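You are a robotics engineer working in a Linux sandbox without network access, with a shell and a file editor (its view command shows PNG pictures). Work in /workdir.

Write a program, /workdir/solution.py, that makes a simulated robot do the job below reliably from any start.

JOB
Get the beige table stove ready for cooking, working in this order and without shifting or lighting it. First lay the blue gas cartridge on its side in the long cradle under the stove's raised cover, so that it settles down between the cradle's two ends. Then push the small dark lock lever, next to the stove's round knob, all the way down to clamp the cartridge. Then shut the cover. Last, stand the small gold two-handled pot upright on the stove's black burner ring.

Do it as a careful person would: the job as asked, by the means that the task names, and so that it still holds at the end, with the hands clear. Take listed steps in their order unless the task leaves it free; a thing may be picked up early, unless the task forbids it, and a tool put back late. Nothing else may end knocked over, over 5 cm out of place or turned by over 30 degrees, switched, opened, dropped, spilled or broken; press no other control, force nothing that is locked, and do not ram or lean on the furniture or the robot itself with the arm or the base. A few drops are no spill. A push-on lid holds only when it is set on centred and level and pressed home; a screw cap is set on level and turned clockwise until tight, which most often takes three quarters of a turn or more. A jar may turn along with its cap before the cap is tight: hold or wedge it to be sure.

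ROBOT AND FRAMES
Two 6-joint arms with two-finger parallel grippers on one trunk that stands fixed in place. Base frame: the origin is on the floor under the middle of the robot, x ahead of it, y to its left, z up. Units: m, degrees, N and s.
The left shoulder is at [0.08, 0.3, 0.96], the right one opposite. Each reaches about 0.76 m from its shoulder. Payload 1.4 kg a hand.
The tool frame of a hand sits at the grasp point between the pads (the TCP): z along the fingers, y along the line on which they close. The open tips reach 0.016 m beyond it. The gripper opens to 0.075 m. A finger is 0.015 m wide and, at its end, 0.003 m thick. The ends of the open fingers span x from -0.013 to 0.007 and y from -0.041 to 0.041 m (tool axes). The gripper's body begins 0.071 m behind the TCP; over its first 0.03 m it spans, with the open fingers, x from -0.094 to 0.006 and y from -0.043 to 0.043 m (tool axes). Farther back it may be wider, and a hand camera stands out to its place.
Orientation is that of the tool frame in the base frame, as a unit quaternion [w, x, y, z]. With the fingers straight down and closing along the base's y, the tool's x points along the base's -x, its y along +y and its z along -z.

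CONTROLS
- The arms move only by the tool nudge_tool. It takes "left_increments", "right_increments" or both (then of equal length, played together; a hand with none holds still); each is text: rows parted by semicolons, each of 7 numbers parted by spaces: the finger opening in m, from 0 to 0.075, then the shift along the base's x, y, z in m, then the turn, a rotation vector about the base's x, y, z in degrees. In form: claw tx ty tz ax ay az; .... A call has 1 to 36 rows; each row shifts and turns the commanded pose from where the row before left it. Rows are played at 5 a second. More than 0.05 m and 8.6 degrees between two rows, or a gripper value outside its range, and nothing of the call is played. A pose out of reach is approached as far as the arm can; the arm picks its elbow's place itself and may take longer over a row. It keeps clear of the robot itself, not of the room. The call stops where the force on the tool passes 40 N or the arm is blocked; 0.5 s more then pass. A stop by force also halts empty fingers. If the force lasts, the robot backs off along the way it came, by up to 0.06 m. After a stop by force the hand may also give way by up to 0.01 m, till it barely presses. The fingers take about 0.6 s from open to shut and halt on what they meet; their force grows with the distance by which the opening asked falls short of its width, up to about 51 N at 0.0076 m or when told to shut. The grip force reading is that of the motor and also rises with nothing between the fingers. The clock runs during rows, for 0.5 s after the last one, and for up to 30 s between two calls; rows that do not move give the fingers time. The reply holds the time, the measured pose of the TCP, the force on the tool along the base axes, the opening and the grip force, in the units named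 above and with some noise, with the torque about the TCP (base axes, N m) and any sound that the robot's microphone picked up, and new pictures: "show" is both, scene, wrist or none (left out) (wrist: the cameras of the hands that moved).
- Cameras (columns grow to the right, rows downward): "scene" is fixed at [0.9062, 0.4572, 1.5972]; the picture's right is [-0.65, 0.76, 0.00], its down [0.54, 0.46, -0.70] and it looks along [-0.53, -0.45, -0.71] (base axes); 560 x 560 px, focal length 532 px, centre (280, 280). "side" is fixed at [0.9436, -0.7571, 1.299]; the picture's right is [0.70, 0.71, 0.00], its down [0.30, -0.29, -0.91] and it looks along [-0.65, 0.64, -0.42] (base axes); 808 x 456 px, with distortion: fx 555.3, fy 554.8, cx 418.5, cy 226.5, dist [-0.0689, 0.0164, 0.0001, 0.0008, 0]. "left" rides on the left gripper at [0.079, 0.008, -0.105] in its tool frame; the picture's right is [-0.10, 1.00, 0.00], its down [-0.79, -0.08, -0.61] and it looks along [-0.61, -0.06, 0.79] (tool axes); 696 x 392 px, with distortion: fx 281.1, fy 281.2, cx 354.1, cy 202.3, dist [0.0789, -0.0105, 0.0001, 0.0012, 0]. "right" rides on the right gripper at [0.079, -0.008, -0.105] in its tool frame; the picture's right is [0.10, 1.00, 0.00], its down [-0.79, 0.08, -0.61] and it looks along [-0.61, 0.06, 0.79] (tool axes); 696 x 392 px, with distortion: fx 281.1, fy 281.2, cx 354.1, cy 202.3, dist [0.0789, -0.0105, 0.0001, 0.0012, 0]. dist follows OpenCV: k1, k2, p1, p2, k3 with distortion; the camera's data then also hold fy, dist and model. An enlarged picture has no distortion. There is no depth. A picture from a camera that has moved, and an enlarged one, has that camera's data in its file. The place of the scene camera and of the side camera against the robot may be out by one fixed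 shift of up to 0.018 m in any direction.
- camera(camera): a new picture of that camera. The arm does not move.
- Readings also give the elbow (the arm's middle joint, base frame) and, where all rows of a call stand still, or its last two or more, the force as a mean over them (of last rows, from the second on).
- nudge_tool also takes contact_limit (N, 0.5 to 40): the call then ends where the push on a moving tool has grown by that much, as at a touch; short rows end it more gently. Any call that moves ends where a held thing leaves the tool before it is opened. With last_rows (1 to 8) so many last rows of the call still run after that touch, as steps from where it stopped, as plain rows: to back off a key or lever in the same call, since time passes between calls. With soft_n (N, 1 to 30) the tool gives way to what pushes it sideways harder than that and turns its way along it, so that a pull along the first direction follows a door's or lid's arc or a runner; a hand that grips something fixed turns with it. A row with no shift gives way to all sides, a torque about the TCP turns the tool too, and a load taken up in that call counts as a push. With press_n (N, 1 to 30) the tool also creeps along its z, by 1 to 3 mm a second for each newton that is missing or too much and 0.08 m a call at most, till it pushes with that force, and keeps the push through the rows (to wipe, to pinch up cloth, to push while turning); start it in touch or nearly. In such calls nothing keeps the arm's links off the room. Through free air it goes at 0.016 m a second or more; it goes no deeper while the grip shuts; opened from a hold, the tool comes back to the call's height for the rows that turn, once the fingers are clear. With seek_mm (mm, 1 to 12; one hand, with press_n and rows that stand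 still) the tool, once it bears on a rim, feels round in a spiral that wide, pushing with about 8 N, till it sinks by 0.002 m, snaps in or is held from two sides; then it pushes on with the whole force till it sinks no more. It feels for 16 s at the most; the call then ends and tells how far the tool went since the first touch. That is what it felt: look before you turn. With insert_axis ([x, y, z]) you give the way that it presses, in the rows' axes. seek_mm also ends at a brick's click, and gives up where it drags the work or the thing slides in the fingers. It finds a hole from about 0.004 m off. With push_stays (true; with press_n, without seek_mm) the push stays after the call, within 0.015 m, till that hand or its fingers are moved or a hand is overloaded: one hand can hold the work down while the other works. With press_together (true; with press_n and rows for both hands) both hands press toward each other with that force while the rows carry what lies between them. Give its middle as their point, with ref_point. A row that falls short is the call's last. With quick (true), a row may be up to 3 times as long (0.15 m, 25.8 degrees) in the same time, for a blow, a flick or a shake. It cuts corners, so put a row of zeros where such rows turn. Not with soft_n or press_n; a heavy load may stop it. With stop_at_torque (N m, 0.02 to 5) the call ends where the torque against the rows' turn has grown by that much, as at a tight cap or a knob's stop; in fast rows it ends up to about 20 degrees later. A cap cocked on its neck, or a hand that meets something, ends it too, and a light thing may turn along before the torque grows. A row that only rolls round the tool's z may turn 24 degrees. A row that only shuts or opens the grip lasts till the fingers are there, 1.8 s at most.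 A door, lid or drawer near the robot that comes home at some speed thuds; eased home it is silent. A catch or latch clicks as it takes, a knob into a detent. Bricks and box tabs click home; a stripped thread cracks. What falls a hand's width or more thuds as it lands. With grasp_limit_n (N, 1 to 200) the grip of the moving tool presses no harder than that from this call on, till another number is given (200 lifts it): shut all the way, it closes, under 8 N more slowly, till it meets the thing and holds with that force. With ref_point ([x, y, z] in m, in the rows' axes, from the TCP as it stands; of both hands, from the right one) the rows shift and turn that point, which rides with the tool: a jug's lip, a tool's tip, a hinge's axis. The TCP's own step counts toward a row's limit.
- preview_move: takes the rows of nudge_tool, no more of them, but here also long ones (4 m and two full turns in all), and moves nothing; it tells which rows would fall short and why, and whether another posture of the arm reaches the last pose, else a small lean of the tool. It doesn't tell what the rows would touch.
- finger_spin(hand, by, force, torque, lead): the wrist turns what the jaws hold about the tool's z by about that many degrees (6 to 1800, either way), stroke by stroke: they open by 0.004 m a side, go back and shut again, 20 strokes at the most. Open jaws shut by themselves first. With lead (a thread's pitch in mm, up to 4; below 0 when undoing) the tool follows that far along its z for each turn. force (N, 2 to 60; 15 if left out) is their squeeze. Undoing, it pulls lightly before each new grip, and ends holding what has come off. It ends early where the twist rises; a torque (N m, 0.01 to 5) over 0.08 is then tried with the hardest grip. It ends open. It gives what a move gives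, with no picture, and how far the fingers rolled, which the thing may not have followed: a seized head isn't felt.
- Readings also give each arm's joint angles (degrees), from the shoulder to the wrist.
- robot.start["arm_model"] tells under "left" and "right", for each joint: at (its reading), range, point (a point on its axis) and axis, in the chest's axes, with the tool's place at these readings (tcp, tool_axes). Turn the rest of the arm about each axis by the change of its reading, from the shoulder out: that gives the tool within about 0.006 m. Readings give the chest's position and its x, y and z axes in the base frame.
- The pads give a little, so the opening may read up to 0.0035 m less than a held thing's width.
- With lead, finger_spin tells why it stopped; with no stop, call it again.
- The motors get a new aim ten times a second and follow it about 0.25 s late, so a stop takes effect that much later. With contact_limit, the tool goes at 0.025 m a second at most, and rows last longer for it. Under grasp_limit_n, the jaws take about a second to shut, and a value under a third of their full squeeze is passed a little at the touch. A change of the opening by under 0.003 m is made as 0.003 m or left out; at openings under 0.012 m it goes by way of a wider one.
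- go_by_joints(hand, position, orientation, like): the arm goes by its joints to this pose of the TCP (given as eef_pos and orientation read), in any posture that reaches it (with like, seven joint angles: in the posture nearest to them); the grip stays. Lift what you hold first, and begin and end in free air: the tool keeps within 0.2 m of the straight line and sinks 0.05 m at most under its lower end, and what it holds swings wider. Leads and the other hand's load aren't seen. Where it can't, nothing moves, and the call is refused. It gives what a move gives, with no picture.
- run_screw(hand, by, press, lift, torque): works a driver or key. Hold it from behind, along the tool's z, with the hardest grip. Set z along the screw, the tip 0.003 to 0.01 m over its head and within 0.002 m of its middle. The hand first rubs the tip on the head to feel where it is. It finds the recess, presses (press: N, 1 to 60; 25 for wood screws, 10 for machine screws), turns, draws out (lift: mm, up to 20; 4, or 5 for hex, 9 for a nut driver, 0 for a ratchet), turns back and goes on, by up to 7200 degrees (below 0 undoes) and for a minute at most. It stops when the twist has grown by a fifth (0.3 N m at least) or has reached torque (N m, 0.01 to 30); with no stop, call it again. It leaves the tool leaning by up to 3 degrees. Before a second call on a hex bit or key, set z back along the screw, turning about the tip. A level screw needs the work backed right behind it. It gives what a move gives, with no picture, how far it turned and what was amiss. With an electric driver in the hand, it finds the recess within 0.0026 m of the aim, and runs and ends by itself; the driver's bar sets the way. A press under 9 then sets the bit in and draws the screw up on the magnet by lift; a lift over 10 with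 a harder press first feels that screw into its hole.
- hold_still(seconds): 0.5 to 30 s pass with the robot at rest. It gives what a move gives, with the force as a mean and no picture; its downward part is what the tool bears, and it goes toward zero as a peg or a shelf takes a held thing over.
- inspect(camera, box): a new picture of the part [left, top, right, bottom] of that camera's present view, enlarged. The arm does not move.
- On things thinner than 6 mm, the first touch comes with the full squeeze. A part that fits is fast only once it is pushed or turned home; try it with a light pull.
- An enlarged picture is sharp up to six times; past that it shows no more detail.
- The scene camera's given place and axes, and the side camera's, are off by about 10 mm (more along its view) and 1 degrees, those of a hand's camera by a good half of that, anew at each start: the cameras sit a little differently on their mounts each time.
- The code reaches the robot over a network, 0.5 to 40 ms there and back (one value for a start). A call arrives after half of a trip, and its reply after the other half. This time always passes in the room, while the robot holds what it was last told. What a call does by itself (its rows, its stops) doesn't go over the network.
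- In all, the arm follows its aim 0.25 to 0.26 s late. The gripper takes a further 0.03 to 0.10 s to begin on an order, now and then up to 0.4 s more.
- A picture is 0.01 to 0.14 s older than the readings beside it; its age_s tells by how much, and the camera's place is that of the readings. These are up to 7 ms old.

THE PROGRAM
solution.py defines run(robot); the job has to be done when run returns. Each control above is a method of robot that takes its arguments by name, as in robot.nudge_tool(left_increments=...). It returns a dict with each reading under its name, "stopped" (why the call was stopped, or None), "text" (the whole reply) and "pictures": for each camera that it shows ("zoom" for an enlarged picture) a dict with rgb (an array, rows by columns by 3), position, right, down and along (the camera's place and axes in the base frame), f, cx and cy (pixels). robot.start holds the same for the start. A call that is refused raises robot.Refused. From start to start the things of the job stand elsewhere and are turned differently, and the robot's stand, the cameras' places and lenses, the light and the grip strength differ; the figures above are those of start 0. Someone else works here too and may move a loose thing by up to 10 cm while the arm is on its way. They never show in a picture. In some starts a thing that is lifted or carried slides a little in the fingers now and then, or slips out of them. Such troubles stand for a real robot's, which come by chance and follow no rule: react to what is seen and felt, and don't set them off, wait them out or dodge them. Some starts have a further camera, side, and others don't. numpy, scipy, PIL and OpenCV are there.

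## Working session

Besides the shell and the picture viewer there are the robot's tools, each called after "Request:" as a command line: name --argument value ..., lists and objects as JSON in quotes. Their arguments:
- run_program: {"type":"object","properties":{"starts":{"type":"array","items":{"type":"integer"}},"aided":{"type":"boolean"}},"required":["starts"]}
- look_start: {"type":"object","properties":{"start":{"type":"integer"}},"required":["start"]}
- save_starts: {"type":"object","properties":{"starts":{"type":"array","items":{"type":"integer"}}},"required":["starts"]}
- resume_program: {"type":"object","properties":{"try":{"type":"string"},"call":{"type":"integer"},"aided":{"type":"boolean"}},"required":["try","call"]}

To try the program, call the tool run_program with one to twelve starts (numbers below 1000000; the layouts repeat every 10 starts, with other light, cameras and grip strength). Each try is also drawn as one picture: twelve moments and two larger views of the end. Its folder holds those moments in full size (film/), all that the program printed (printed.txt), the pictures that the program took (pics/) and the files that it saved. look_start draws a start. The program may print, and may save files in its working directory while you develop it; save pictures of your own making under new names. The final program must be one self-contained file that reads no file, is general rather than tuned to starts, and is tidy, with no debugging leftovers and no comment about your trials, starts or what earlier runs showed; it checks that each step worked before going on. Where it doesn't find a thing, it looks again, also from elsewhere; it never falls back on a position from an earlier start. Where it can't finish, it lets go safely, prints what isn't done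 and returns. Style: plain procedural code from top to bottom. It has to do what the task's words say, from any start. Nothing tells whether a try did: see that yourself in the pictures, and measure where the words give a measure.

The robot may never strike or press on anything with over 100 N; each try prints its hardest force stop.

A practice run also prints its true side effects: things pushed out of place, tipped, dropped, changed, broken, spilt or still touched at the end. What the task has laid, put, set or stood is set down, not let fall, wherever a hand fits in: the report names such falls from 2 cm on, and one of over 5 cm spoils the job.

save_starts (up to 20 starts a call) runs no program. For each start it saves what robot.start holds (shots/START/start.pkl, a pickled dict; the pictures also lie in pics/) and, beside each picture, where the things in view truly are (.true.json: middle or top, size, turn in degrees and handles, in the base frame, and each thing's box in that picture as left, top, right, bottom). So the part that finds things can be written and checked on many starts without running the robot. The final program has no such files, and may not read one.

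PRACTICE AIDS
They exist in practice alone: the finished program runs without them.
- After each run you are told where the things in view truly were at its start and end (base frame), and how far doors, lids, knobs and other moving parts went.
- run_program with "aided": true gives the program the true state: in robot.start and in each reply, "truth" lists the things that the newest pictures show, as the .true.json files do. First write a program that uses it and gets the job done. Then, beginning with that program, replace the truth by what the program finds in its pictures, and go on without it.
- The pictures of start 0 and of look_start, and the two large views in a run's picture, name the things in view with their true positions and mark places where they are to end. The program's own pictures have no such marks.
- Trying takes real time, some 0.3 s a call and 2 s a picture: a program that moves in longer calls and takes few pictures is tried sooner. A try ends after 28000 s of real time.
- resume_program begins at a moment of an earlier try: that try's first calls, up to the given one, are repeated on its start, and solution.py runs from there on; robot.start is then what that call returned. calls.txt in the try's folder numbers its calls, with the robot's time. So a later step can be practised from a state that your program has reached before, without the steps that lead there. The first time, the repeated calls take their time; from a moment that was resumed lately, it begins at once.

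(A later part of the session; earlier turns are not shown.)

View /workdir/m0.png

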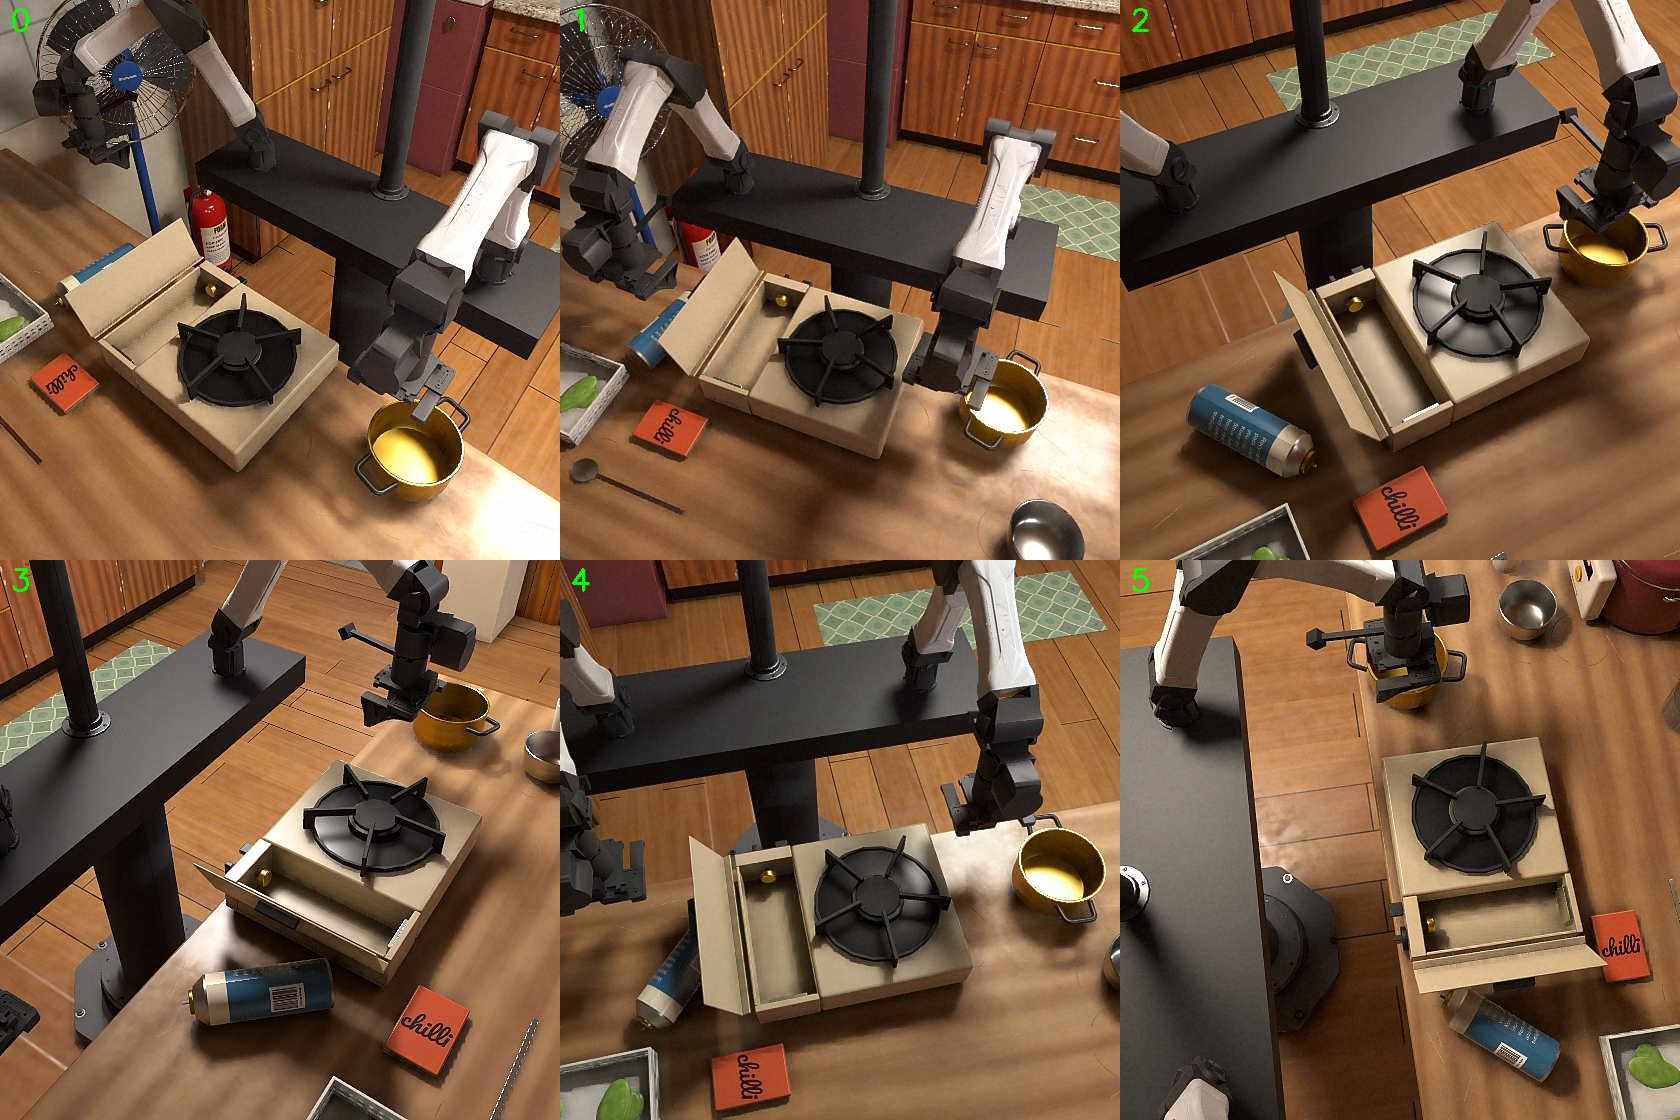

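View /workdir/m1.png

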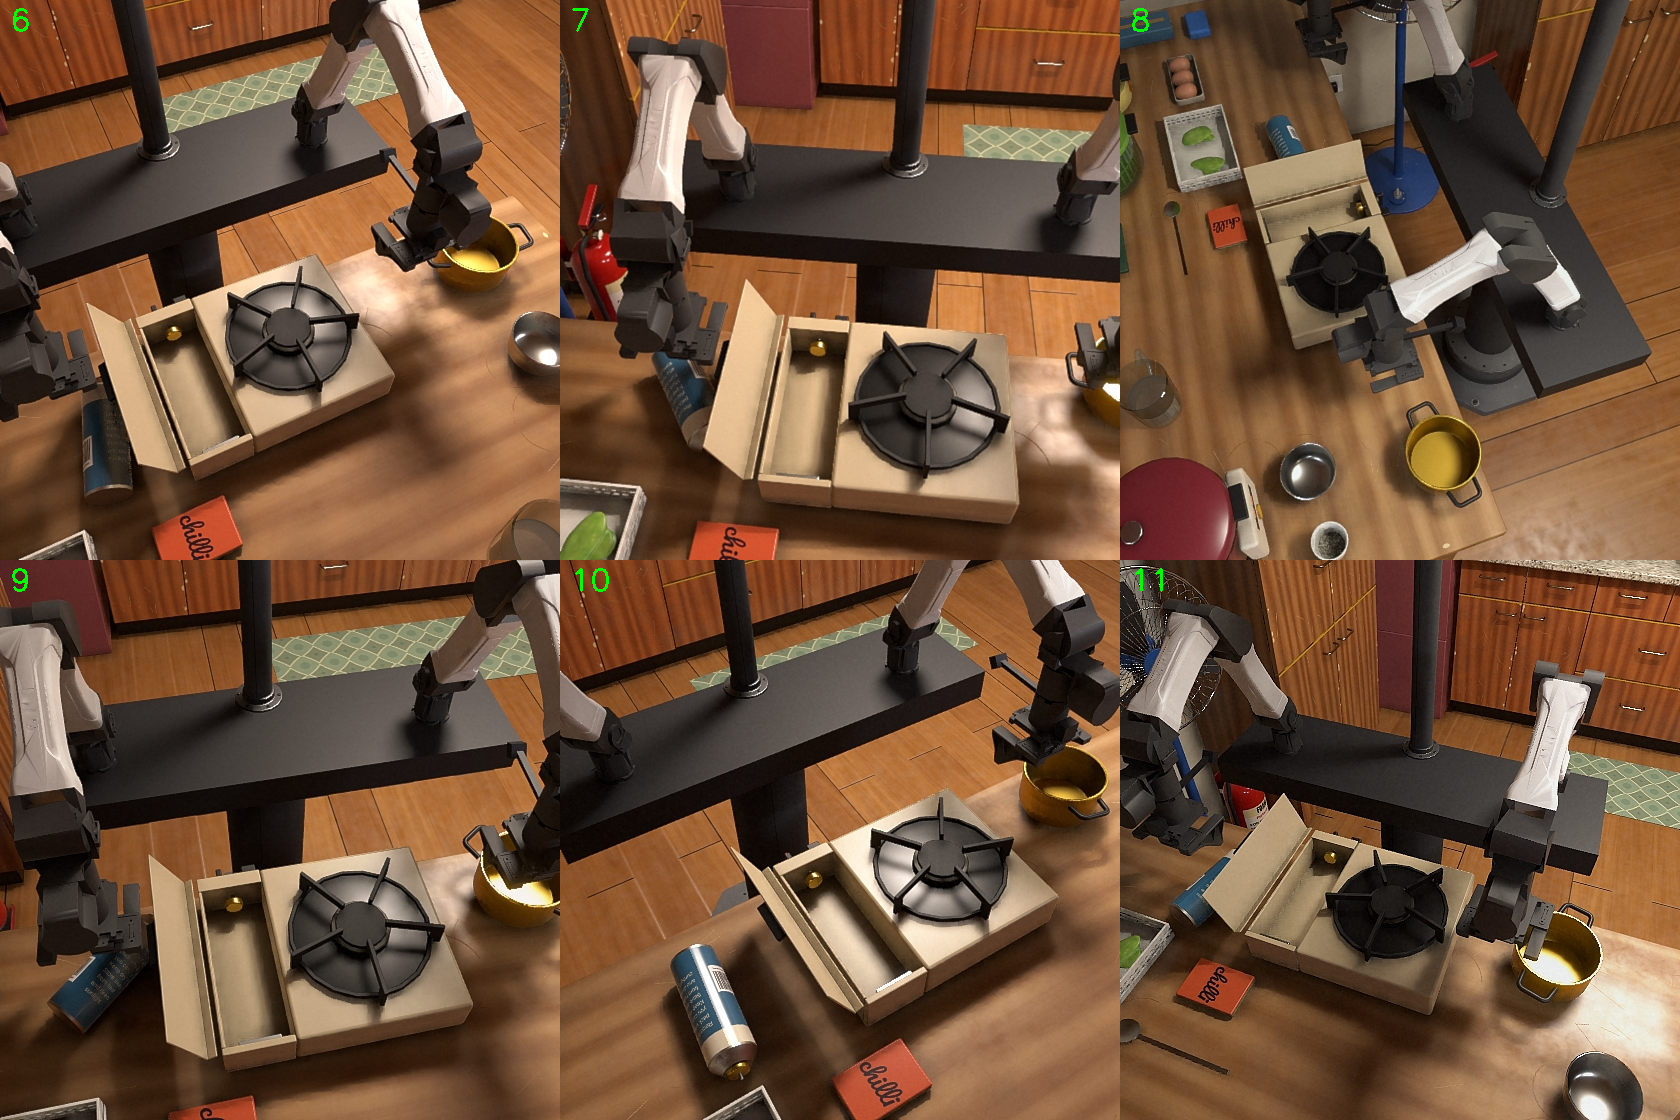

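```bash
cd /workdir; mkdir -p dev; cat > dev/base.py <<'E'
import pickle, time
import numpy as np
import cv2
from scipy.spatial.transform import Rotation as Rot

DOWN = np.diag([-1.0, 1.0, -1.0])
LOG = []

def rv(v):
    return Rot.from_rotvec(np.radians(v)).as_matrix()

def pose(r, hand):
    w, x, y, z = r[hand + "_orientation"]
    return np.array(r[hand + "_eef_pos"], float), Rot.from_quat([x, y, z, w]).as_matrix()

def rows_for(dp, dr, grip, step=0.03, turn=7.0, pad=0):
    n = int(max(1, np.ceil(np.linalg.norm(dp) / step), np.ceil(np.linalg.norm(dr) / turn)))
    row = "%.4f " % grip + " ".join("%.5f" % v for v in np.r_[dp, dr] / n)
    return [row] * n + ["%.4f 0 0 0 0 0 0" % grip] * pad

def brief(r, hand):
    p, R = pose(r, hand)
    e = Rot.from_matrix(R @ DOWN.T).as_rotvec(degrees=True)
    return "t=%.1f p=%s rot=%s F=%s w=%s gf=%s q=%s stop=%s" % (r["time"], np.round(p, 4), np.round(e, 1), r[hand + "_wrist_force"], r[hand + "_gripper_width"], r[hand + "_finger_force"], r[hand + "_joint angles"], r["stopped"])

class S: pass
st = S()

def init(robot):
    st.robot = robot
    st.r = robot.start
    st.cmd = {h: pose(robot.start, h) for h in ("left", "right")}
    st.grip = {"left": 0.075, "right": 0.075}

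def go(hand, p, R, grip=None, step=0.03, pad=0, **kw):
    if grip is not None:
        st.grip[hand] = grip
    p0, R0 = st.cmd[hand]
    rows = rows_for(np.array(p) - p0, Rot.from_matrix(R @ R0.T).as_rotvec(degrees=True), st.grip[hand], step, pad=pad)
    for i in range(0, len(rows), 36):
        st.r = st.robot.nudge_tool(**{hand + "_increments": ";".join(rows[i:i + 36])}, **kw)
        if st.r["stopped"]:
            break
    st.cmd[hand] = (np.array(p, float), R)
    print(hand, "cmd", np.round(p, 4), np.round(Rot.from_matrix(R @ DOWN.T).as_rotvec(degrees=True), 1), "->", brief(st.r, hand))
    return st.r

def snap(cam, tag, box=None):
    r = st.robot.camera(camera=cam) if box is None else st.robot.inspect(camera=cam, box=box)
    d = {k: v for k, v in r.items()}
    d["last"] = {k: v for k, v in st.r.items() if k != "pictures"}
    pickle.dump(d, open(tag + ".pkl", "wb"))
    return r

def truth(r, name):
    for t in r["truth"]:
        if t["name"] == name:
            return t
E
cat > dev/e1.py <<'E'
def run(robot):
    init(robot)
    print(robot.start.keys())
    print(robot.start.get("truth"))
    p, R = st.cmd["right"]
    go("right", p + [0, 0, 0.15], R)
    print(st.r["text"])
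    r = robot.nudge_tool(right_increments="0.075 0 0 0 0 0 0"); print(brief(r, "right"))
    r = robot.nudge_tool(right_increments="0.075 0 0 0 0 0 0"); print(brief(r, "right"))
    go("right", [0.35, -0.3, 1.08], DOWN)
    r = snap("right", "a0"); print(r.keys()); print(r["text"])
    go("right", [0.33, -0.115, 1.05], DOWN)
    snap("right", "a1")
    go("right", [0.33, -0.115, 0.98], DOWN)
    snap("right", "a2")
    r = snap("right", "a2z", [250, 50, 450, 250]); print(r["text"]); print({k: (v if k != "rgb" else v.shape) for k, v in r["pictures"]["zoom"].items()})
    go("right", [0.42, -0.115, 1.02], rv([0, 25, 0]) @ DOWN)
    snap("right", "a3")
    go("right", [0.50, -0.115, 1.0], rv([0, 25, 0]) @ DOWN)
    snap("right", "a4")
    go("right", [0.53, -0.115, 0.98], DOWN)
    snap("right", "a5")
    snap("scene", "s0", [60, 200, 260, 400])
    snap("side", "s1", [380, 100, 620, 340])
E
cat dev/base.py dev/e1.py > solution.py
```

```text
(no output)
```

Request:
run_program --starts '[0]' --aided true

```text
start 0: the program ran to its end; ended at 11 s after 18 calls; force stops 0; side effects: none; picture: runs/002_start0/film.png
truly, at the start (base frame, m): gas cartridge middle [0.541, -0.336, 0.813], turned 86.0 degrees; cartridge bay top [0.533, -0.115, 0.796], turned -90.0 degrees; cartridge lock lever middle [0.375, -0.084, 0.834], slid to 0.0 (shut 0.0, open 0.028); cartridge cover middle [0.522, -0.203, 0.891], turned to 115.0 degrees (shut 0.0, open 115.0); small pot middle [0.465, 0.363, 0.818], turned -13.0 degrees; table stove ring top [0.522, 0.05, 0.895], turned -90.0 degrees; floor fan vanes middle [0.112, -0.736, 0.99], turned to 0.0 degrees (shut 0.0, open 180.0); table stove middle [0.522, 0.002, 0.837], turned -90.0 degrees; steel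 rice bowl middle [0.695, 0.435, 0.808], turned -90.0 degrees; rice measure middle [0.69, 0.57, 0.815], turned -90.0 degrees; table stove gas inlet middle [0.426, -0.115, 0.829], slid to -0.0 (shut 0.0, open 0.009); table stove knob middle [0.378, -0.13, 0.822], turned to 0.0 degrees (shut 0.0, open 150.0)
truly, at the end (base frame, m): gas cartridge middle [0.541, -0.336, 0.813], turned 86.0 degrees; cartridge bay top [0.533, -0.115, 0.796], turned -90.0 degrees; cartridge lock lever middle [0.375, -0.084, 0.834], slid to 0.0 (shut 0.0, open 0.028); cartridge cover middle [0.522, -0.203, 0.891], turned to 115.0 degrees (shut 0.0, open 115.0); small pot middle [0.465, 0.363, 0.818], turned -13.0 degrees; table stove ring top [0.522, 0.05, 0.895], turned -90.0 degrees; table stove knob middle [0.378, -0.13, 0.822], turned to 0.0 degrees (shut 0.0, open 150.0); table stove gas inlet middle [0.426, -0.115, 0.829], slid to -0.0 (shut 0.0, open 0.009); cartridge clamp plate middle [0.644, -0.115, 0.825], slid to 0.0 (shut 0.0, open 0.028); table stove middle [0.522, 0.002, 0.837], turned -90.0 degrees; steel rice bowl middle [0.695, 0.435, 0.808], turned -90.0 degrees; chilli pouch middle [0.73, -0.19, 0.79], turned 0.0 degrees; kelp pouch middle [0.73, -0.19, 0.783], turned 0.0 degrees; lettuce leaf middle [0.74, -0.38, 0.79], turned -10.0 degrees; rice measure middle [0.69, 0.57, 0.815], turned -90.0 degrees; basket middle [0.74, -0.435, 0.8], turned -90.0 degrees
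truly, parts that move: cartridge lock lever slides from 0 (shut) to 28 (open) mm: 0 at the start, 0 to 0 on the way, 0 at the end; cartridge cover turns from 0 (shut) to 115 (open) degrees: 115 at the start, 115 to 115 on the way, 115 at the end; floor fan vanes turns from 0 (shut) to 180 (open) degrees: 0 at the start, 0 to 0 on the way, 0 at the end; table stove gas inlet slides from 0 (shut) to 9 (open) mm: -0 at the start, -0 to -0 on the way, -0 at the end; table stove knob turns from 0 (shut) to 150 (open) degrees: 0 at the start, 0 to 0 on the way, 0 at the end; cartridge clamp plate slides from 0 (shut) to 28 (open) mm: 0 at the start, 0 to 0 on the way, 0 at the end; rice cooker cook key slides from 0 (shut) to 2 (open) mm: -0 at the start, -0 to -0 on the way, -0 at the end
.3, 60.1, 90.3, -0.3]
left_elbow: [0.1979, 0.301, 1.196]
right_eef_pos: [0.2935, -0.5686, 1.0105]
right_orientation: [0.003, 0.003, 1.0, -0.011]
right_wrist_force: [-0.6, 1.3, -2.2]
right_wrist_torque: [-0.05, -0.06, -0.02]
right_gripper_width: 0.075
right_finger_force: 0.1
right_joint angles: [-43.8, 25.9, 0.0, 65.7, 87.3, 90.7, -43.5]
right_elbow: [0.1579, -0.3939, 1.198]
right hand out of reach, approached as far as the arm can: row 6 (row 6: joint 4 at its end (1 is at the shoulder); short by 0.027 m and 0.0 degrees)
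right joints allow a turn about the tool's z of: [10.0, -70.0]
chest position: [0.0001, -0.0, 0.9598]
chest axes: [[1.0, 0.0, 0.0], [0.0, 1.0, 0.0], [0.0, 0.0, 1.0]]
t=2.5 p=[ 0.2935 -0.5686  1.0105] rot=[-1.3 -0.3 -0.3] F=[-2.1, 1.6, -1.7] w=0.075 gf=0.0 q=[-43.8, 25.9, 0.0, 65.7, 87.3, 90.7, -43.5] stop=None
t=3.3 p=[ 0.2935 -0.5686  1.0106] rot=[-1.3 -0.3 -0.3] F=[-1.1, 1.5, -1.3] w=0.075 gf=0.0 q=[-43.8, 25.9, 0.0, 65.7, 87.3, 90.7, -43.5] stop=None
right cmd [ 0.35 -0.3   1.08] [0. 0. 0.] -> t=5.0 p=[ 0.3234 -0.4267  1.0288] rot=[-0.6 -0.6  0.2] F=[3.7, -1.6, 2.7] w=0.075 gf=0.0 q=[-22.2, 13.7, 0.0, 77.9, 87.6, 90.3, -22.5] stop=None
dict_keys(['stopped', 'text', 'taken', 'truth', 'pictures'])
taken
right cmd [ 0.33  -0.115  1.05 ] [0. 0. 0.] -> t=6.9 p=[ 0.3015 -0.2396  1.0014] rot=[-0.5 -0.2  0.3] F=[4.4, 0.2, 2.5] w=0.075 gf=0.1 q=[12.3, 4.3, 0.0, 95.2, 80.3, 90.5, 12.0] stop=None
right cmd [ 0.33  -0.115  0.98 ] [0. 0. 0.] -> t=8.1 p=[ 0.302  -0.2373  0.9365] rot=[-0.2 -1.1  0.2] F=[-2.4, 0.0, 0.3] w=0.075 gf=0.1 q=[12.7, 4.4, 0.0, 109.7, 64.8, 90.5, 12.4] stop=None
1.98 times; it has an f, cx and cy of its own
{'position': array([ 0.2208, -0.2444,  1.0403]), 'right': array([-0.0994,  0.9951, -0.0055]), 'down': array([0.775 , 0.0808, 0.6269]), 'along': array([ 0.6242,  0.0582, -0.7791]), 'f': 556.7, 'cx': 356.0, 'cy': 295.2, 'age_s': 0.048, 'rgb': (390, 696, 3)}
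right cmd [ 0.42  -0.115  1.02 ] [ 0. 25.  0.] -> t=9.3 p=[ 0.3536 -0.2396  0.956 ] rot=[-1.  13.9 -0.1] F=[-8.9, -1.1, -3.1] w=0.075 gf=0.0 q=[9.5, 28.8, 0.0, 77.8, 87.3, 88.7, 9.4] stop=None
right cmd [ 0.5   -0.115  1.   ] [ 0. 25.  0.] -> t=10.0 p=[ 0.3619 -0.2396  0.9521] rot=[-1.  14.  -0.1] F=[-4.6, -1.3, -1.1] w=0.075 gf=0.1 q=[9.3, 31.0, 0.0, 75.4, 87.6, 88.8, 9.3] stop=None
right cmd [ 0.53  -0.115  0.98 ] [0. 0. 0.] -> t=11.4 p=[ 0.3955 -0.2406  0.9312] rot=[ -0.7 -10.2  -0.1] F=[8.2, 1.6, 2.3] w=0.075 gf=0.0 q=[10.0, 15.9, 0.0, 96.5, 57.5, 92.5, 9.9] stop=None
```

```bash
cd /workdir; ls runs/002_start0 runs/002_start0/pics; cat runs/002_start0/calls.txt | cut -c1-200; head -c 3500 runs/002_start0/printed.txt | tail -c 1500
```

```text
runs/002_start0:
a0.pkl
a1.pkl
a2.pkl
a2z.pkl
a3.pkl
a4.pkl
a5.pkl
calls.txt
film
film.png
pics
printed.txt
s0.pkl
s1.pkl
solution.py

runs/002_start0/pics:
000_left.json
000_left.png
000_right.json
000_right.png
000_scene.json
000_scene.png
000_side.json
000_side.png
005_right.json
005_right.png
008_right.json
008_right.png
010_right.json
010_right.png
011_zoom.json
011_zoom.png
013_right.json
013_right.png
015_right.json
015_right.png
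017_right.json
017_right.png
018_zoom.json
018_zoom.png
019_zoom.json
019_zoom.png
1 1.8 s nudge_tool
2 2.5 s nudge_tool
3 3.3 s nudge_tool
4 5.0 s nudge_tool
5 5.0 s camera
6 6.9 s nudge_tool
7 7.0 s camera
8 8.1 s nudge_tool
9 8.1 s camera
10 8.2 s inspect
11 9.3 s nudge_tool
12 9.3 s camera
13 10.0 s nudge_tool
14 10.1 s camera
15 11.4 s nudge_tool
16 11.4 s camera
17 11.4 s inspect
18 11.5 s inspect
', 'centre': [0.426, -0.115, 0.829], 'moves': 'slides', 'axis': [-1.0, 0.0, 0.0], 'now': -0.0, 'shut_open': [0.0, 0.009]}, {'name': 'table stove knob', 'centre': [0.378, -0.13, 0.822], 'handles': [[0.372, -0.13, 0.822]], 'moves': 'turns', 'axis': [1.0, 0.0, 0.0], 'pivot': [0.387, -0.13, 0.822], 'now': 0.0, 'shut_open': [0.0, 150.0]}]
right cmd [ 0.2927 -0.5694  1.038 ] [-1.1 -0.2 -0.2] -> t=1.8 p=[ 0.2935 -0.5686  1.0105] rot=[-1.3 -0.3 -0.3] F=[-0.6, 1.3, -2.2] w=0.075 gf=0.1 q=[-43.8, 25.9, 0.0, 65.7, 87.3, 90.7, -43.5] stop=None
time: 1.8
left_eef_pos: [0.3966, 0.3037, 0.8854]
left_orientation: [0.0, -0.001, 1.0, 0.003]
left_wrist_force: [-0.2, -0.1, -0.4]
left_wrist_torque: [0.0, 0.03, 0.0]
left_gripper_width: 0.075
left_finger_force: 0.0
left_joint angles: [-0.4, 26.6, 0.0, 93.3, 60.1, 90.3, -0.3]
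left_elbow: [0.1979, 0.301, 1.196]
right_eef_pos: [0.2935, -0.5686, 1.0105]
right_orientation: [0.003, 0.003, 1.0, -0.011]
right_wrist_force: [-0.6, 1.3, -2.2]
right_wrist_torque: [-0.05, -0.06, -0.02]
right_gripper_width: 0.075
right_finger_force: 0.1
right_joint angles: [-43.8, 25.9, 0.0, 65.7, 87.3, 90.7, -43.5]
right_elbow: [0.1579, -0.3939, 1.198]
right hand out of reach, approached as far as the arm can: row 6 (row 6: joint 4 at its end (1 is at the shoulder); short by 0.027 m and 0.0 degrees)
right joints allow a turn about the tool's z of: [10.0, -70.0]
chest position: [0.0001, -0.0, 0.9598]
chest axes: [[1.0, 0.0, 0.0], [0.0, 1.0, 0.0], [0.0, 0.0, 1.0]]
t=2.5 p=[ 0.293
```

```bash
cd /workdir; cat > dev/mt.py <<'E'
import sys,cv2,numpy as np
# usage: mt.py out cols scale files...
out,cols,sc=sys.argv[1],int(sys.argv[2]),float(sys.argv[3])
ims=[cv2.imread(f) for f in sys.argv[4:]]
ims=[cv2.resize(i,None,fx=sc,fy=sc,interpolation=cv2.INTER_AREA if sc<1 else cv2.INTER_CUBIC) for i in ims]
H=max(i.shape[0] for i in ims);W=max(i.shape[1] for i in ims)
rows=(len(ims)+cols-1)//cols
M=np.zeros((rows*H,cols*W,3),np.uint8)
for k,(i,f) in enumerate(zip(ims,sys.argv[4:])):
    y,x=k//cols*H,k%cols*W
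    M[y:y+i.shape[0],x:x+i.shape[1]]=i
    cv2.putText(M,'/'.join(f.split('/')[-3:]).replace('pics/','').replace('.png','')[-28:],(x+4,y+14),0,0.45,(0,255,0),1)
cv2.imwrite(out,M)
E
cd runs/002_start0/pics; python3 /workdir/dev/mt.py /workdir/v.png 2 1 005_right.png 008_right.png 017_right.png 011_zoom.png 018_zoom.png 019_zoom.png
```

```text
(no output)
```

View /workdir/v.png

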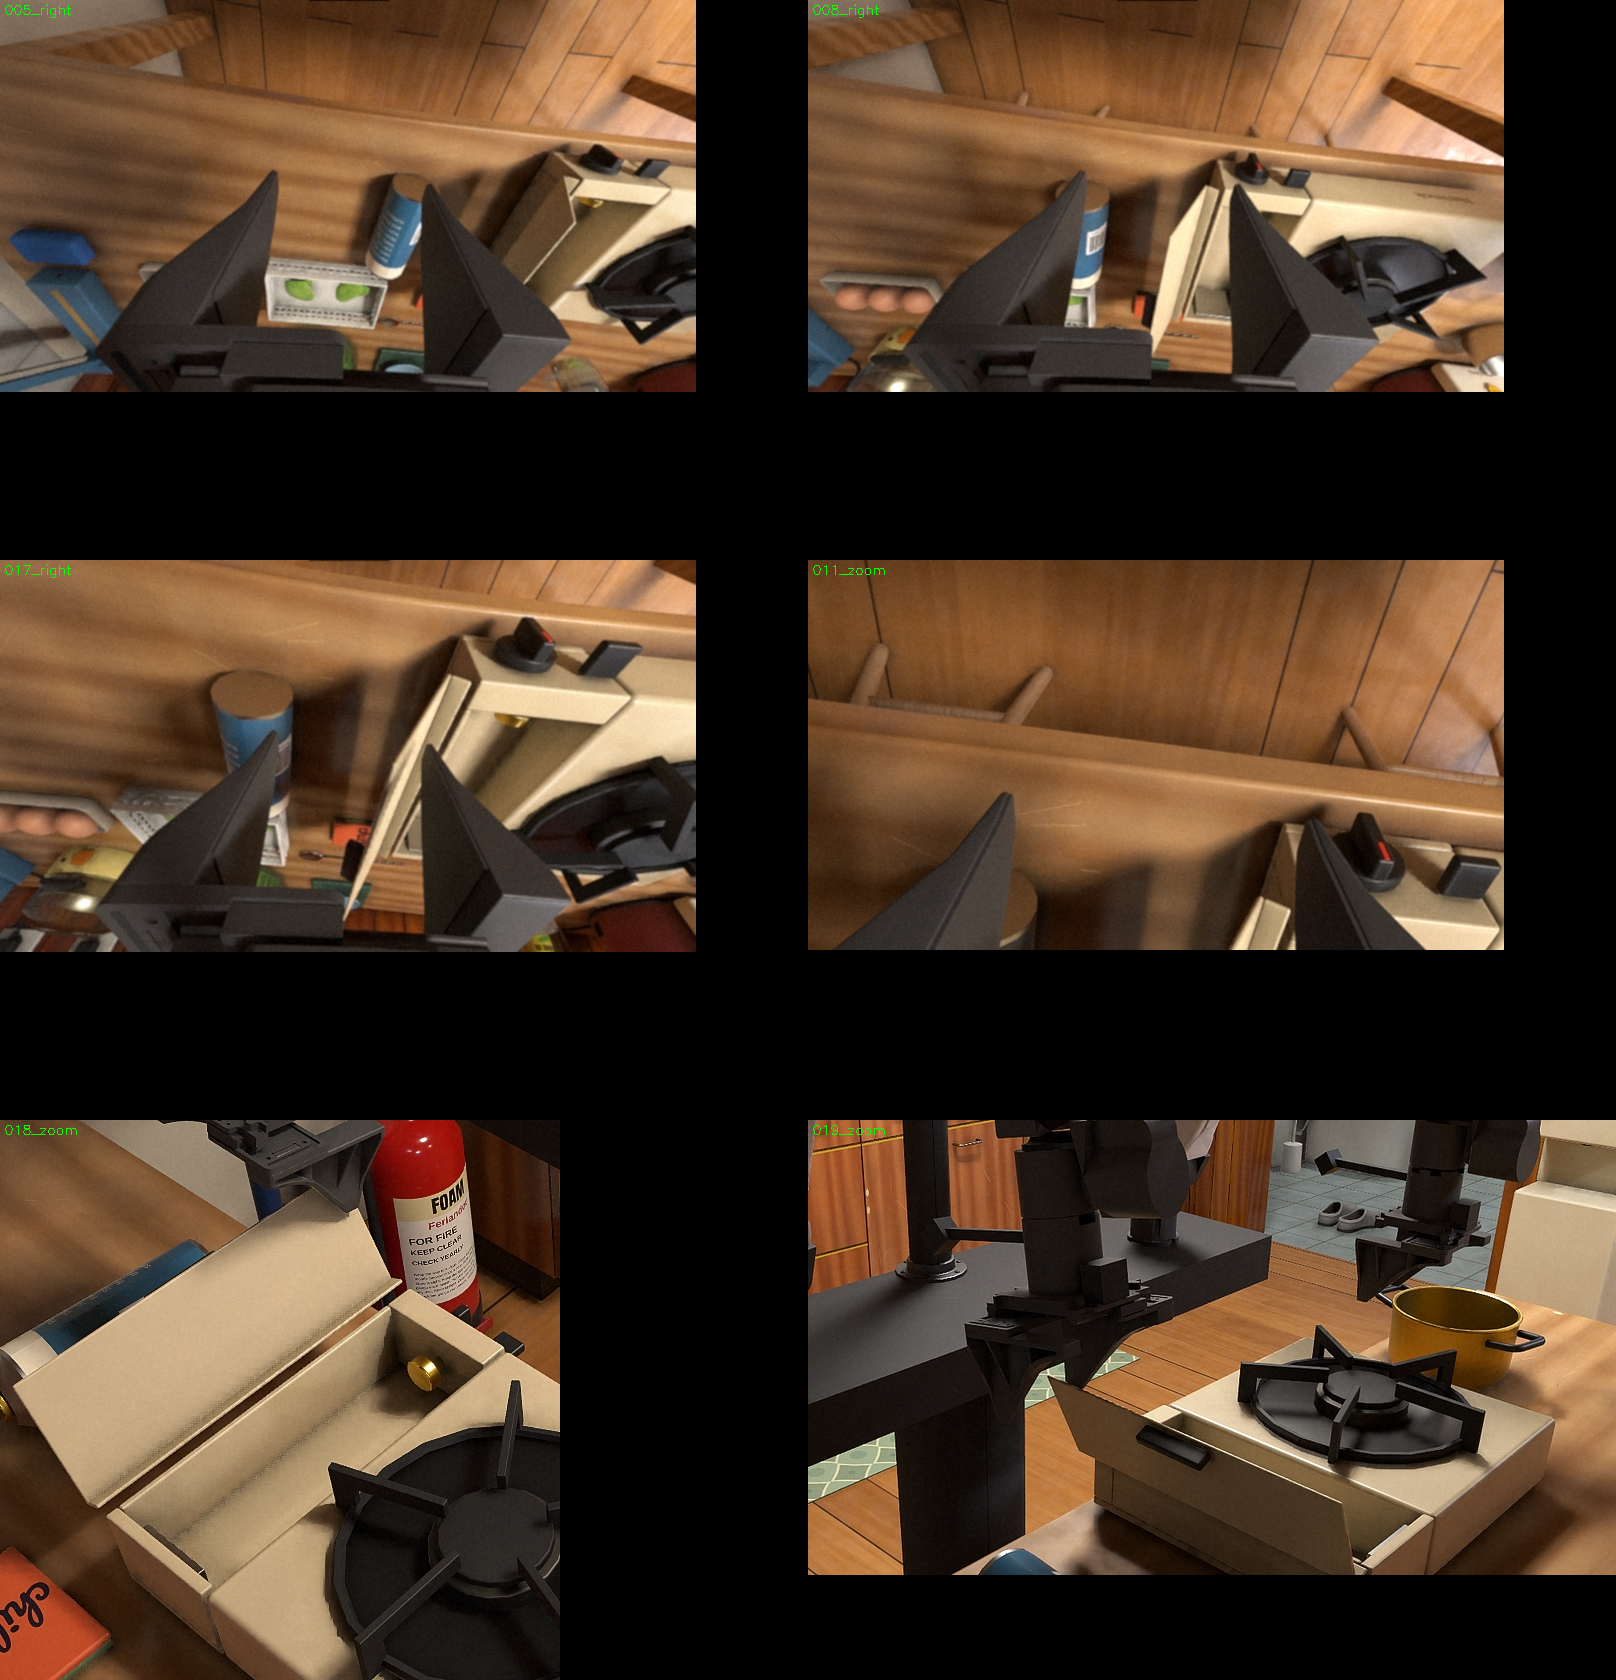

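```bash
cd /workdir; cat > dev/kin.py <<'E'
def forward(arm, q):
    """Tool position, tool axes and the joint axes and points, in the base frame."""
    R, t = np.eye(3), np.zeros(3)
    axes, points = [], []
    for a, c, d in zip(arm["axis"], arm["point"], np.radians(q - arm["at"])):
        axes.append(R @ a)
        points.append(R @ c + t)
        Q = cv2.Rodrigues(a * d)[0]
        t = t + R @ (c - Q @ c)
        R = R @ Q
    return R @ arm["tcp"] + t, R @ arm["tool"], np.array(axes), np.array(points)


def read_arm(start, hand):
    m = start["arm_model"][hand]
    keep = [i for i, (lo, hi) in enumerate(m["range"]) if hi > lo]
    chest, C = np.array(start["chest position"]), np.array(start["chest axes"]).T
    axis = np.array(m["axis"], float)[keep] @ C.T
    u, _, vt = np.linalg.svd(C @ np.array(m["tool_axes"]).T)
    return {"keep": keep, "at": np.array(m["at"], float)[keep], "range": np.array(m["range"], float)[keep],
            "axis": axis / np.linalg.norm(axis, axis=1)[:, None], "point": np.array(m["point"])[keep] @ C.T + chest,
            "tcp": C @ m["tcp"] + chest, "tool": u @ vt}


def inverse(arm, p, R, q):
    """Joint angles for a tool pose, followed from q without regard to the joints' ranges; None if too far."""
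    q = np.array(q, float)
    for _ in range(60):
        p0, R0, axes, points = forward(arm, q)
        e = np.r_[p - p0, 0.2 * cv2.Rodrigues(R @ R0.T)[0].ravel()]
        if np.linalg.norm(e) < 2e-4:
            return q
        J = np.vstack([np.cross(axes, p0 - points).T, 0.2 * axes.T])
        dq = np.linalg.solve(J.T @ J + 1e-4 * np.eye(len(q)), J.T @ e)
        q += np.degrees(dq * min(1.0, 0.4 / np.abs(dq).max()))
    return None


def slack(arm, q):
    """Degrees left to the nearest end of a joint's range."""
    if q is None:
        return -180.0
    return float(np.minimum(q - arm["range"][:, 0], arm["range"][:, 1] - q).min())
E
cat > dev/t1.py <<'E'
exec(open('dev/base.py').read()); exec(open('dev/kin.py').read())
d=pickle.load(open('shots/1/start.pkl','rb'))
arm=read_arm(d,'right')
for tilt in (0,-10,-20,-30,10,20):
  print('tilt',tilt)
  for x in np.arange(0.2,0.72,0.05):
    ok=[z for z in np.arange(0.78,1.3,0.01) if slack(arm,inverse(arm,np.array([x,-0.3,z]),rv([0,tilt,0])@DOWN,arm['at']))>2]
    print('  %.2f'%x, (round(min(ok),2),round(max(ok),2)) if ok else None,end='')
  print()
import glob
for f in sorted(glob.glob('runs/002_start0/a?.pkl')):
    r=pickle.load(open(f,'rb'))['last']
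    d0=pickle.load(open('shots/0/start.pkl','rb')); a=read_arm(d0,'right')
    p,R,_,_=forward(a,np.array(r['right_joint angles'])[a['keep']]); p1,R1=pose(r,'right')
    print(np.round(p-p1,4),np.round(Rot.from_matrix(R@R1.T).as_rotvec(degrees=True),2))
E
python3 dev/t1.py
```

```text
tilt 0
  0.20 (np.float64(0.78), np.float64(1.01))  0.25 (np.float64(0.78), np.float64(1.02))  0.30 (np.float64(0.78), np.float64(1.02))  0.35 (np.float64(0.78), np.float64(1.01))  0.40 (np.float64(0.78), np.float64(1.0))  0.45 (np.float64(0.78), np.float64(0.96))  0.50 (np.float64(0.78), np.float64(0.91))  0.55 None  0.60 None  0.65 None  0.70 None
tilt -10
  0.20 (np.float64(0.78), np.float64(1.03))  0.25 (np.float64(0.78), np.float64(1.05))  0.30 (np.float64(0.78), np.float64(1.06))  0.35 (np.float64(0.78), np.float64(1.06))  0.40 (np.float64(0.78), np.float64(1.05))  0.45 (np.float64(0.78), np.float64(1.02))  0.50 (np.float64(0.78), np.float64(0.99))  0.55 (np.float64(0.78), np.float64(0.92))  0.60 None  0.65 None  0.70 None
tilt -20
  0.20 (np.float64(0.78), np.float64(1.06))  0.25 (np.float64(0.78), np.float64(1.09))  0.30 (np.float64(0.78), np.float64(1.1))  0.35 (np.float64(0.78), np.float64(1.1))  0.40 (np.float64(0.78), np.float64(1.1))  0.45 (np.float64(0.78), np.float64(1.08))  0.50 (np.float64(0.78), np.float64(1.05))  0.55 (np.float64(0.78), np.float64(1.0))  0.60 (np.float64(0.78), np.float64(0.91))  0.65 None  0.70 None
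tilt -30
  0.20 (np.float64(0.82), np.float64(1.1))  0.25 (np.float64(0.78), np.float64(1.13))  0.30 (np.float64(0.78), np.float64(1.14))  0.35 (np.float64(0.78), np.float64(1.15))  0.40 (np.float64(0.78), np.float64(1.15))  0.45 (np.float64(0.78), np.float64(1.13))  0.50 (np.float64(0.78), np.float64(1.11))  0.55 (np.float64(0.78), np.float64(1.07))  0.60 (np.float64(0.78), np.float64(1.0))  0.65 (np.float64(0.78), np.float64(0.89))  0.70 None
tilt 10
  0.20 (np.float64(0.78), np.float64(0.98))  0.25 (np.float64(0.78), np.float64(0.99))  0.30 (np.float64(0.78), np.float64(0.98))  0.35 (np.float64(0.78), np.float64(0.97))  0.40 (np.float64(0.78), np.float64(0.94))  0.45 (np.float64(0.78), np.float64(0.89))  0.50 (np.float64(0.78), np.float64(0.8))  0.55 None  0.60 None  0.65 None  0.70 None
tilt 20
  0.20 (np.float64(0.78), np.float64(0.96))  0.25 (np.float64(0.78), np.float64(0.96))  0.30 (np.float64(0.78), np.float64(0.95))  0.35 (np.float64(0.78), np.float64(0.92))  0.40 (np.float64(0.78), np.float64(0.88))  0.45 (np.float64(0.78), np.float64(0.8))  0.50 None  0.55 None  0.60 None  0.65 None  0.70 None
[ 0.0003  0.0001 -0.0001] [-0.   -0.06  0.07]
[ 0.0004  0.0002 -0.0001] [ 0.02 -0.07 -0.05]
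[0.0003 0.0001 0.0001] [-0.01 -0.04  0.06]
[-0.0001 -0.0002  0.    ] [0.04 0.03 0.05]
[ 0.0002 -0.0002 -0.0001] [-0.05 -0.01 -0.03]
[0.0006 0.0002 0.0003] [-0.02 -0.17 -0.01]
```

```bash
cd /workdir; cat >> dev/base.py <<'E'

def joints(hand):
    return np.array(st.r[hand + "_joint angles"])[st.arm[hand]["keep"]]

def tool(yaw, tilt=0.0, roll=0.0):
    return rv([0, 0, yaw]) @ rv([roll, 0, 0]) @ rv([0, -tilt, 0]) @ DOWN

def play(hand, poses, grip=None, pad=0, **kw):
    if grip is not None:
        st.grip[hand] = grip
    rows = []
    for (p0, R0), (p1, R1) in zip(poses, poses[1:]):
        rows += rows_for(p1 - p0, Rot.from_matrix(R1 @ R0.T).as_rotvec(degrees=True), st.grip[hand], 0.045, 8.4)
    rows += ["%.4f 0 0 0 0 0 0" % st.grip[hand]] * pad
    for i in range(0, len(rows), 36):
        st.r = st.robot.nudge_tool(**{hand + "_increments": ";".join(rows[i:i + 36])}, **kw)
        if st.r["stopped"]:
            break
    if "reach" in st.r["text"]:
        print([l for l in st.r["text"].split("\n") if "reach" in l])
    return st.r

def swing(hand, p, R, step=0.035, **kw):
    arm = st.arm[hand]
    q0 = joints(hand)
    q1 = inverse(arm, np.array(p, float), R, q0)
    if slack(arm, q1) < 1:
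        print("UNREACHABLE", p, q1)
        return None
    pa, Ra = forward(arm, q0)[:2]
    n = int(max(2, np.ceil(np.linalg.norm(p - pa) / step), np.ceil(np.abs(q1 - q0).max() / 7)))
    play(hand, [forward(arm, q0 + (q1 - q0) * s)[:2] for s in np.linspace(0, 1, n + 1)], **kw)
    pm, Rm = pose(st.r, hand)
    print(hand, "to", np.round(p, 3), "err mm", np.round((pm - p) * 1000, 1), np.round(Rot.from_matrix(Rm @ R.T).as_rotvec(degrees=True), 1), "F", st.r[hand + "_wrist_force"], "q", joints(hand), st.r["stopped"])
    return st.r

def line(hand, p, R, step=0.02, **kw):
    p = np.array(p, float)
    p0, R0 = pose(st.r, hand)
    w = Rot.from_matrix(R @ R0.T).as_rotvec(degrees=True)
    n = int(max(1, np.ceil(np.linalg.norm(p - p0) / step), np.ceil(np.linalg.norm(w) / 6)))
    play(hand, [(p0 + (p - p0) * s, rv(w * s) @ R0) for s in np.linspace(0, 1, n + 1)], **kw)
    pm, Rm = pose(st.r, hand)
    print(hand, "line", np.round(p, 3), "err mm", np.round((pm - p) * 1000, 1), np.round(Rot.from_matrix(Rm @ R.T).as_rotvec(degrees=True), 1), "F", st.r[hand + "_wrist_force"], "w", st.r[hand + "_gripper_width"], st.r[hand + "_finger_force"], st.r["stopped"])
    return st.r

def setup(robot):
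    init(robot)
    st.arm = {h: read_arm(robot.start, h) for h in ("left", "right")}

def proj0(pic, P):
    d = np.atleast_2d(P) - pic["position"]
    z = d @ pic["along"]
    return np.c_[pic["cx"] + pic["f"] * (d @ pic["right"]) / z, pic["cy"] + pic["f"] * (d @ pic["down"]) / z]

def zoom_at(cam, tag, P, half):
    pic = st.robot.start["pictures"][cam]
    u, v = proj0(pic, P)[0]
    h = half * pic["f"] / ((np.array(P) - pic["position"]) @ pic["along"])
    H, W = pic["rgb"].shape[:2]
    box = [int(max(0, u - h)), int(max(0, v - h)), int(min(W, u + h)), int(min(H, v + h))]
    if box[2] - box[0] > 10 and box[3] - box[1] > 10:
        return snap(cam, tag, box)
E
cat > dev/e2.py <<'E'
def run(robot):
    setup(robot)
    S = np.array(truth(robot.start, "table stove")["centre"]) * [1, 1, 0] + [0, 0, 0.78]
    cams = [c for c in ("scene", "side") if c in robot.start["pictures"]]
    for h in ("right", "left"):
        p, R = pose(st.r, h)
        line(h, p + [0, 0, 0.09], R)
    swing("right", [0.27, -0.25, 1.11], tool(10, 30))
    swing("left", [0.27, 0.28, 1.11], tool(-10, 30))
    for c in cams:
        zoom_at(c, "g_" + c, S + [0, 0, 0.07], 0.24)
        zoom_at(c, "gb_" + c, S + [0, -0.13, 0.08], 0.16)
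    snap("right", "r0"); snap("right", "r0z", [200, 0, 560, 200])
    snap("left", "l0"); snap("left", "l0z", [100, 0, 460, 200])
    swing("right", S + [-0.17, -0.11, 0.24], tool(0, 15)); snap("right", "r1")
    swing("right", S + [-0.17, -0.09, 0.14], tool(0, 10)); snap("right", "r2"); snap("right", "r2z", [250, 100, 450, 220])
    for c in cams:
        zoom_at(c, "h_" + c, S + [-0.15, -0.09, 0.18], 0.13)
    swing("right", S + [-0.08, -0.11, 0.22], tool(0, 22)); snap("right", "r3")
    swing("right", S + [0.0, -0.11, 0.20], tool(0, 22)); snap("right", "r4")
    swing("right", S + [0.0, -0.11, 0.14], tool(0, 22)); snap("right", "r5")
    for c in cams:
        zoom_at(c, "i_" + c, S + [0, -0.11, 0.18], 0.13)
    swing("right", S + [0.0, -0.11, 0.22], tool(0, 22))
    swing("right", S + [-0.03, -0.13, 0.23], tool(80, 15)); snap("right", "r6")
    swing("right", [0.27, -0.25, 1.11], tool(10, 30)); snap("right", "r7")
    swing("left", S + [-0.08, 0.1, 0.24], tool(-20, 25)); snap("left", "l1")
    swing("left", S + [-0.05, 0.05, 0.22], tool(-80, 15)); snap("left", "l2")
E
cat dev/base.py dev/kin.py dev/e2.py > solution.py
```

```text
(no output)
```

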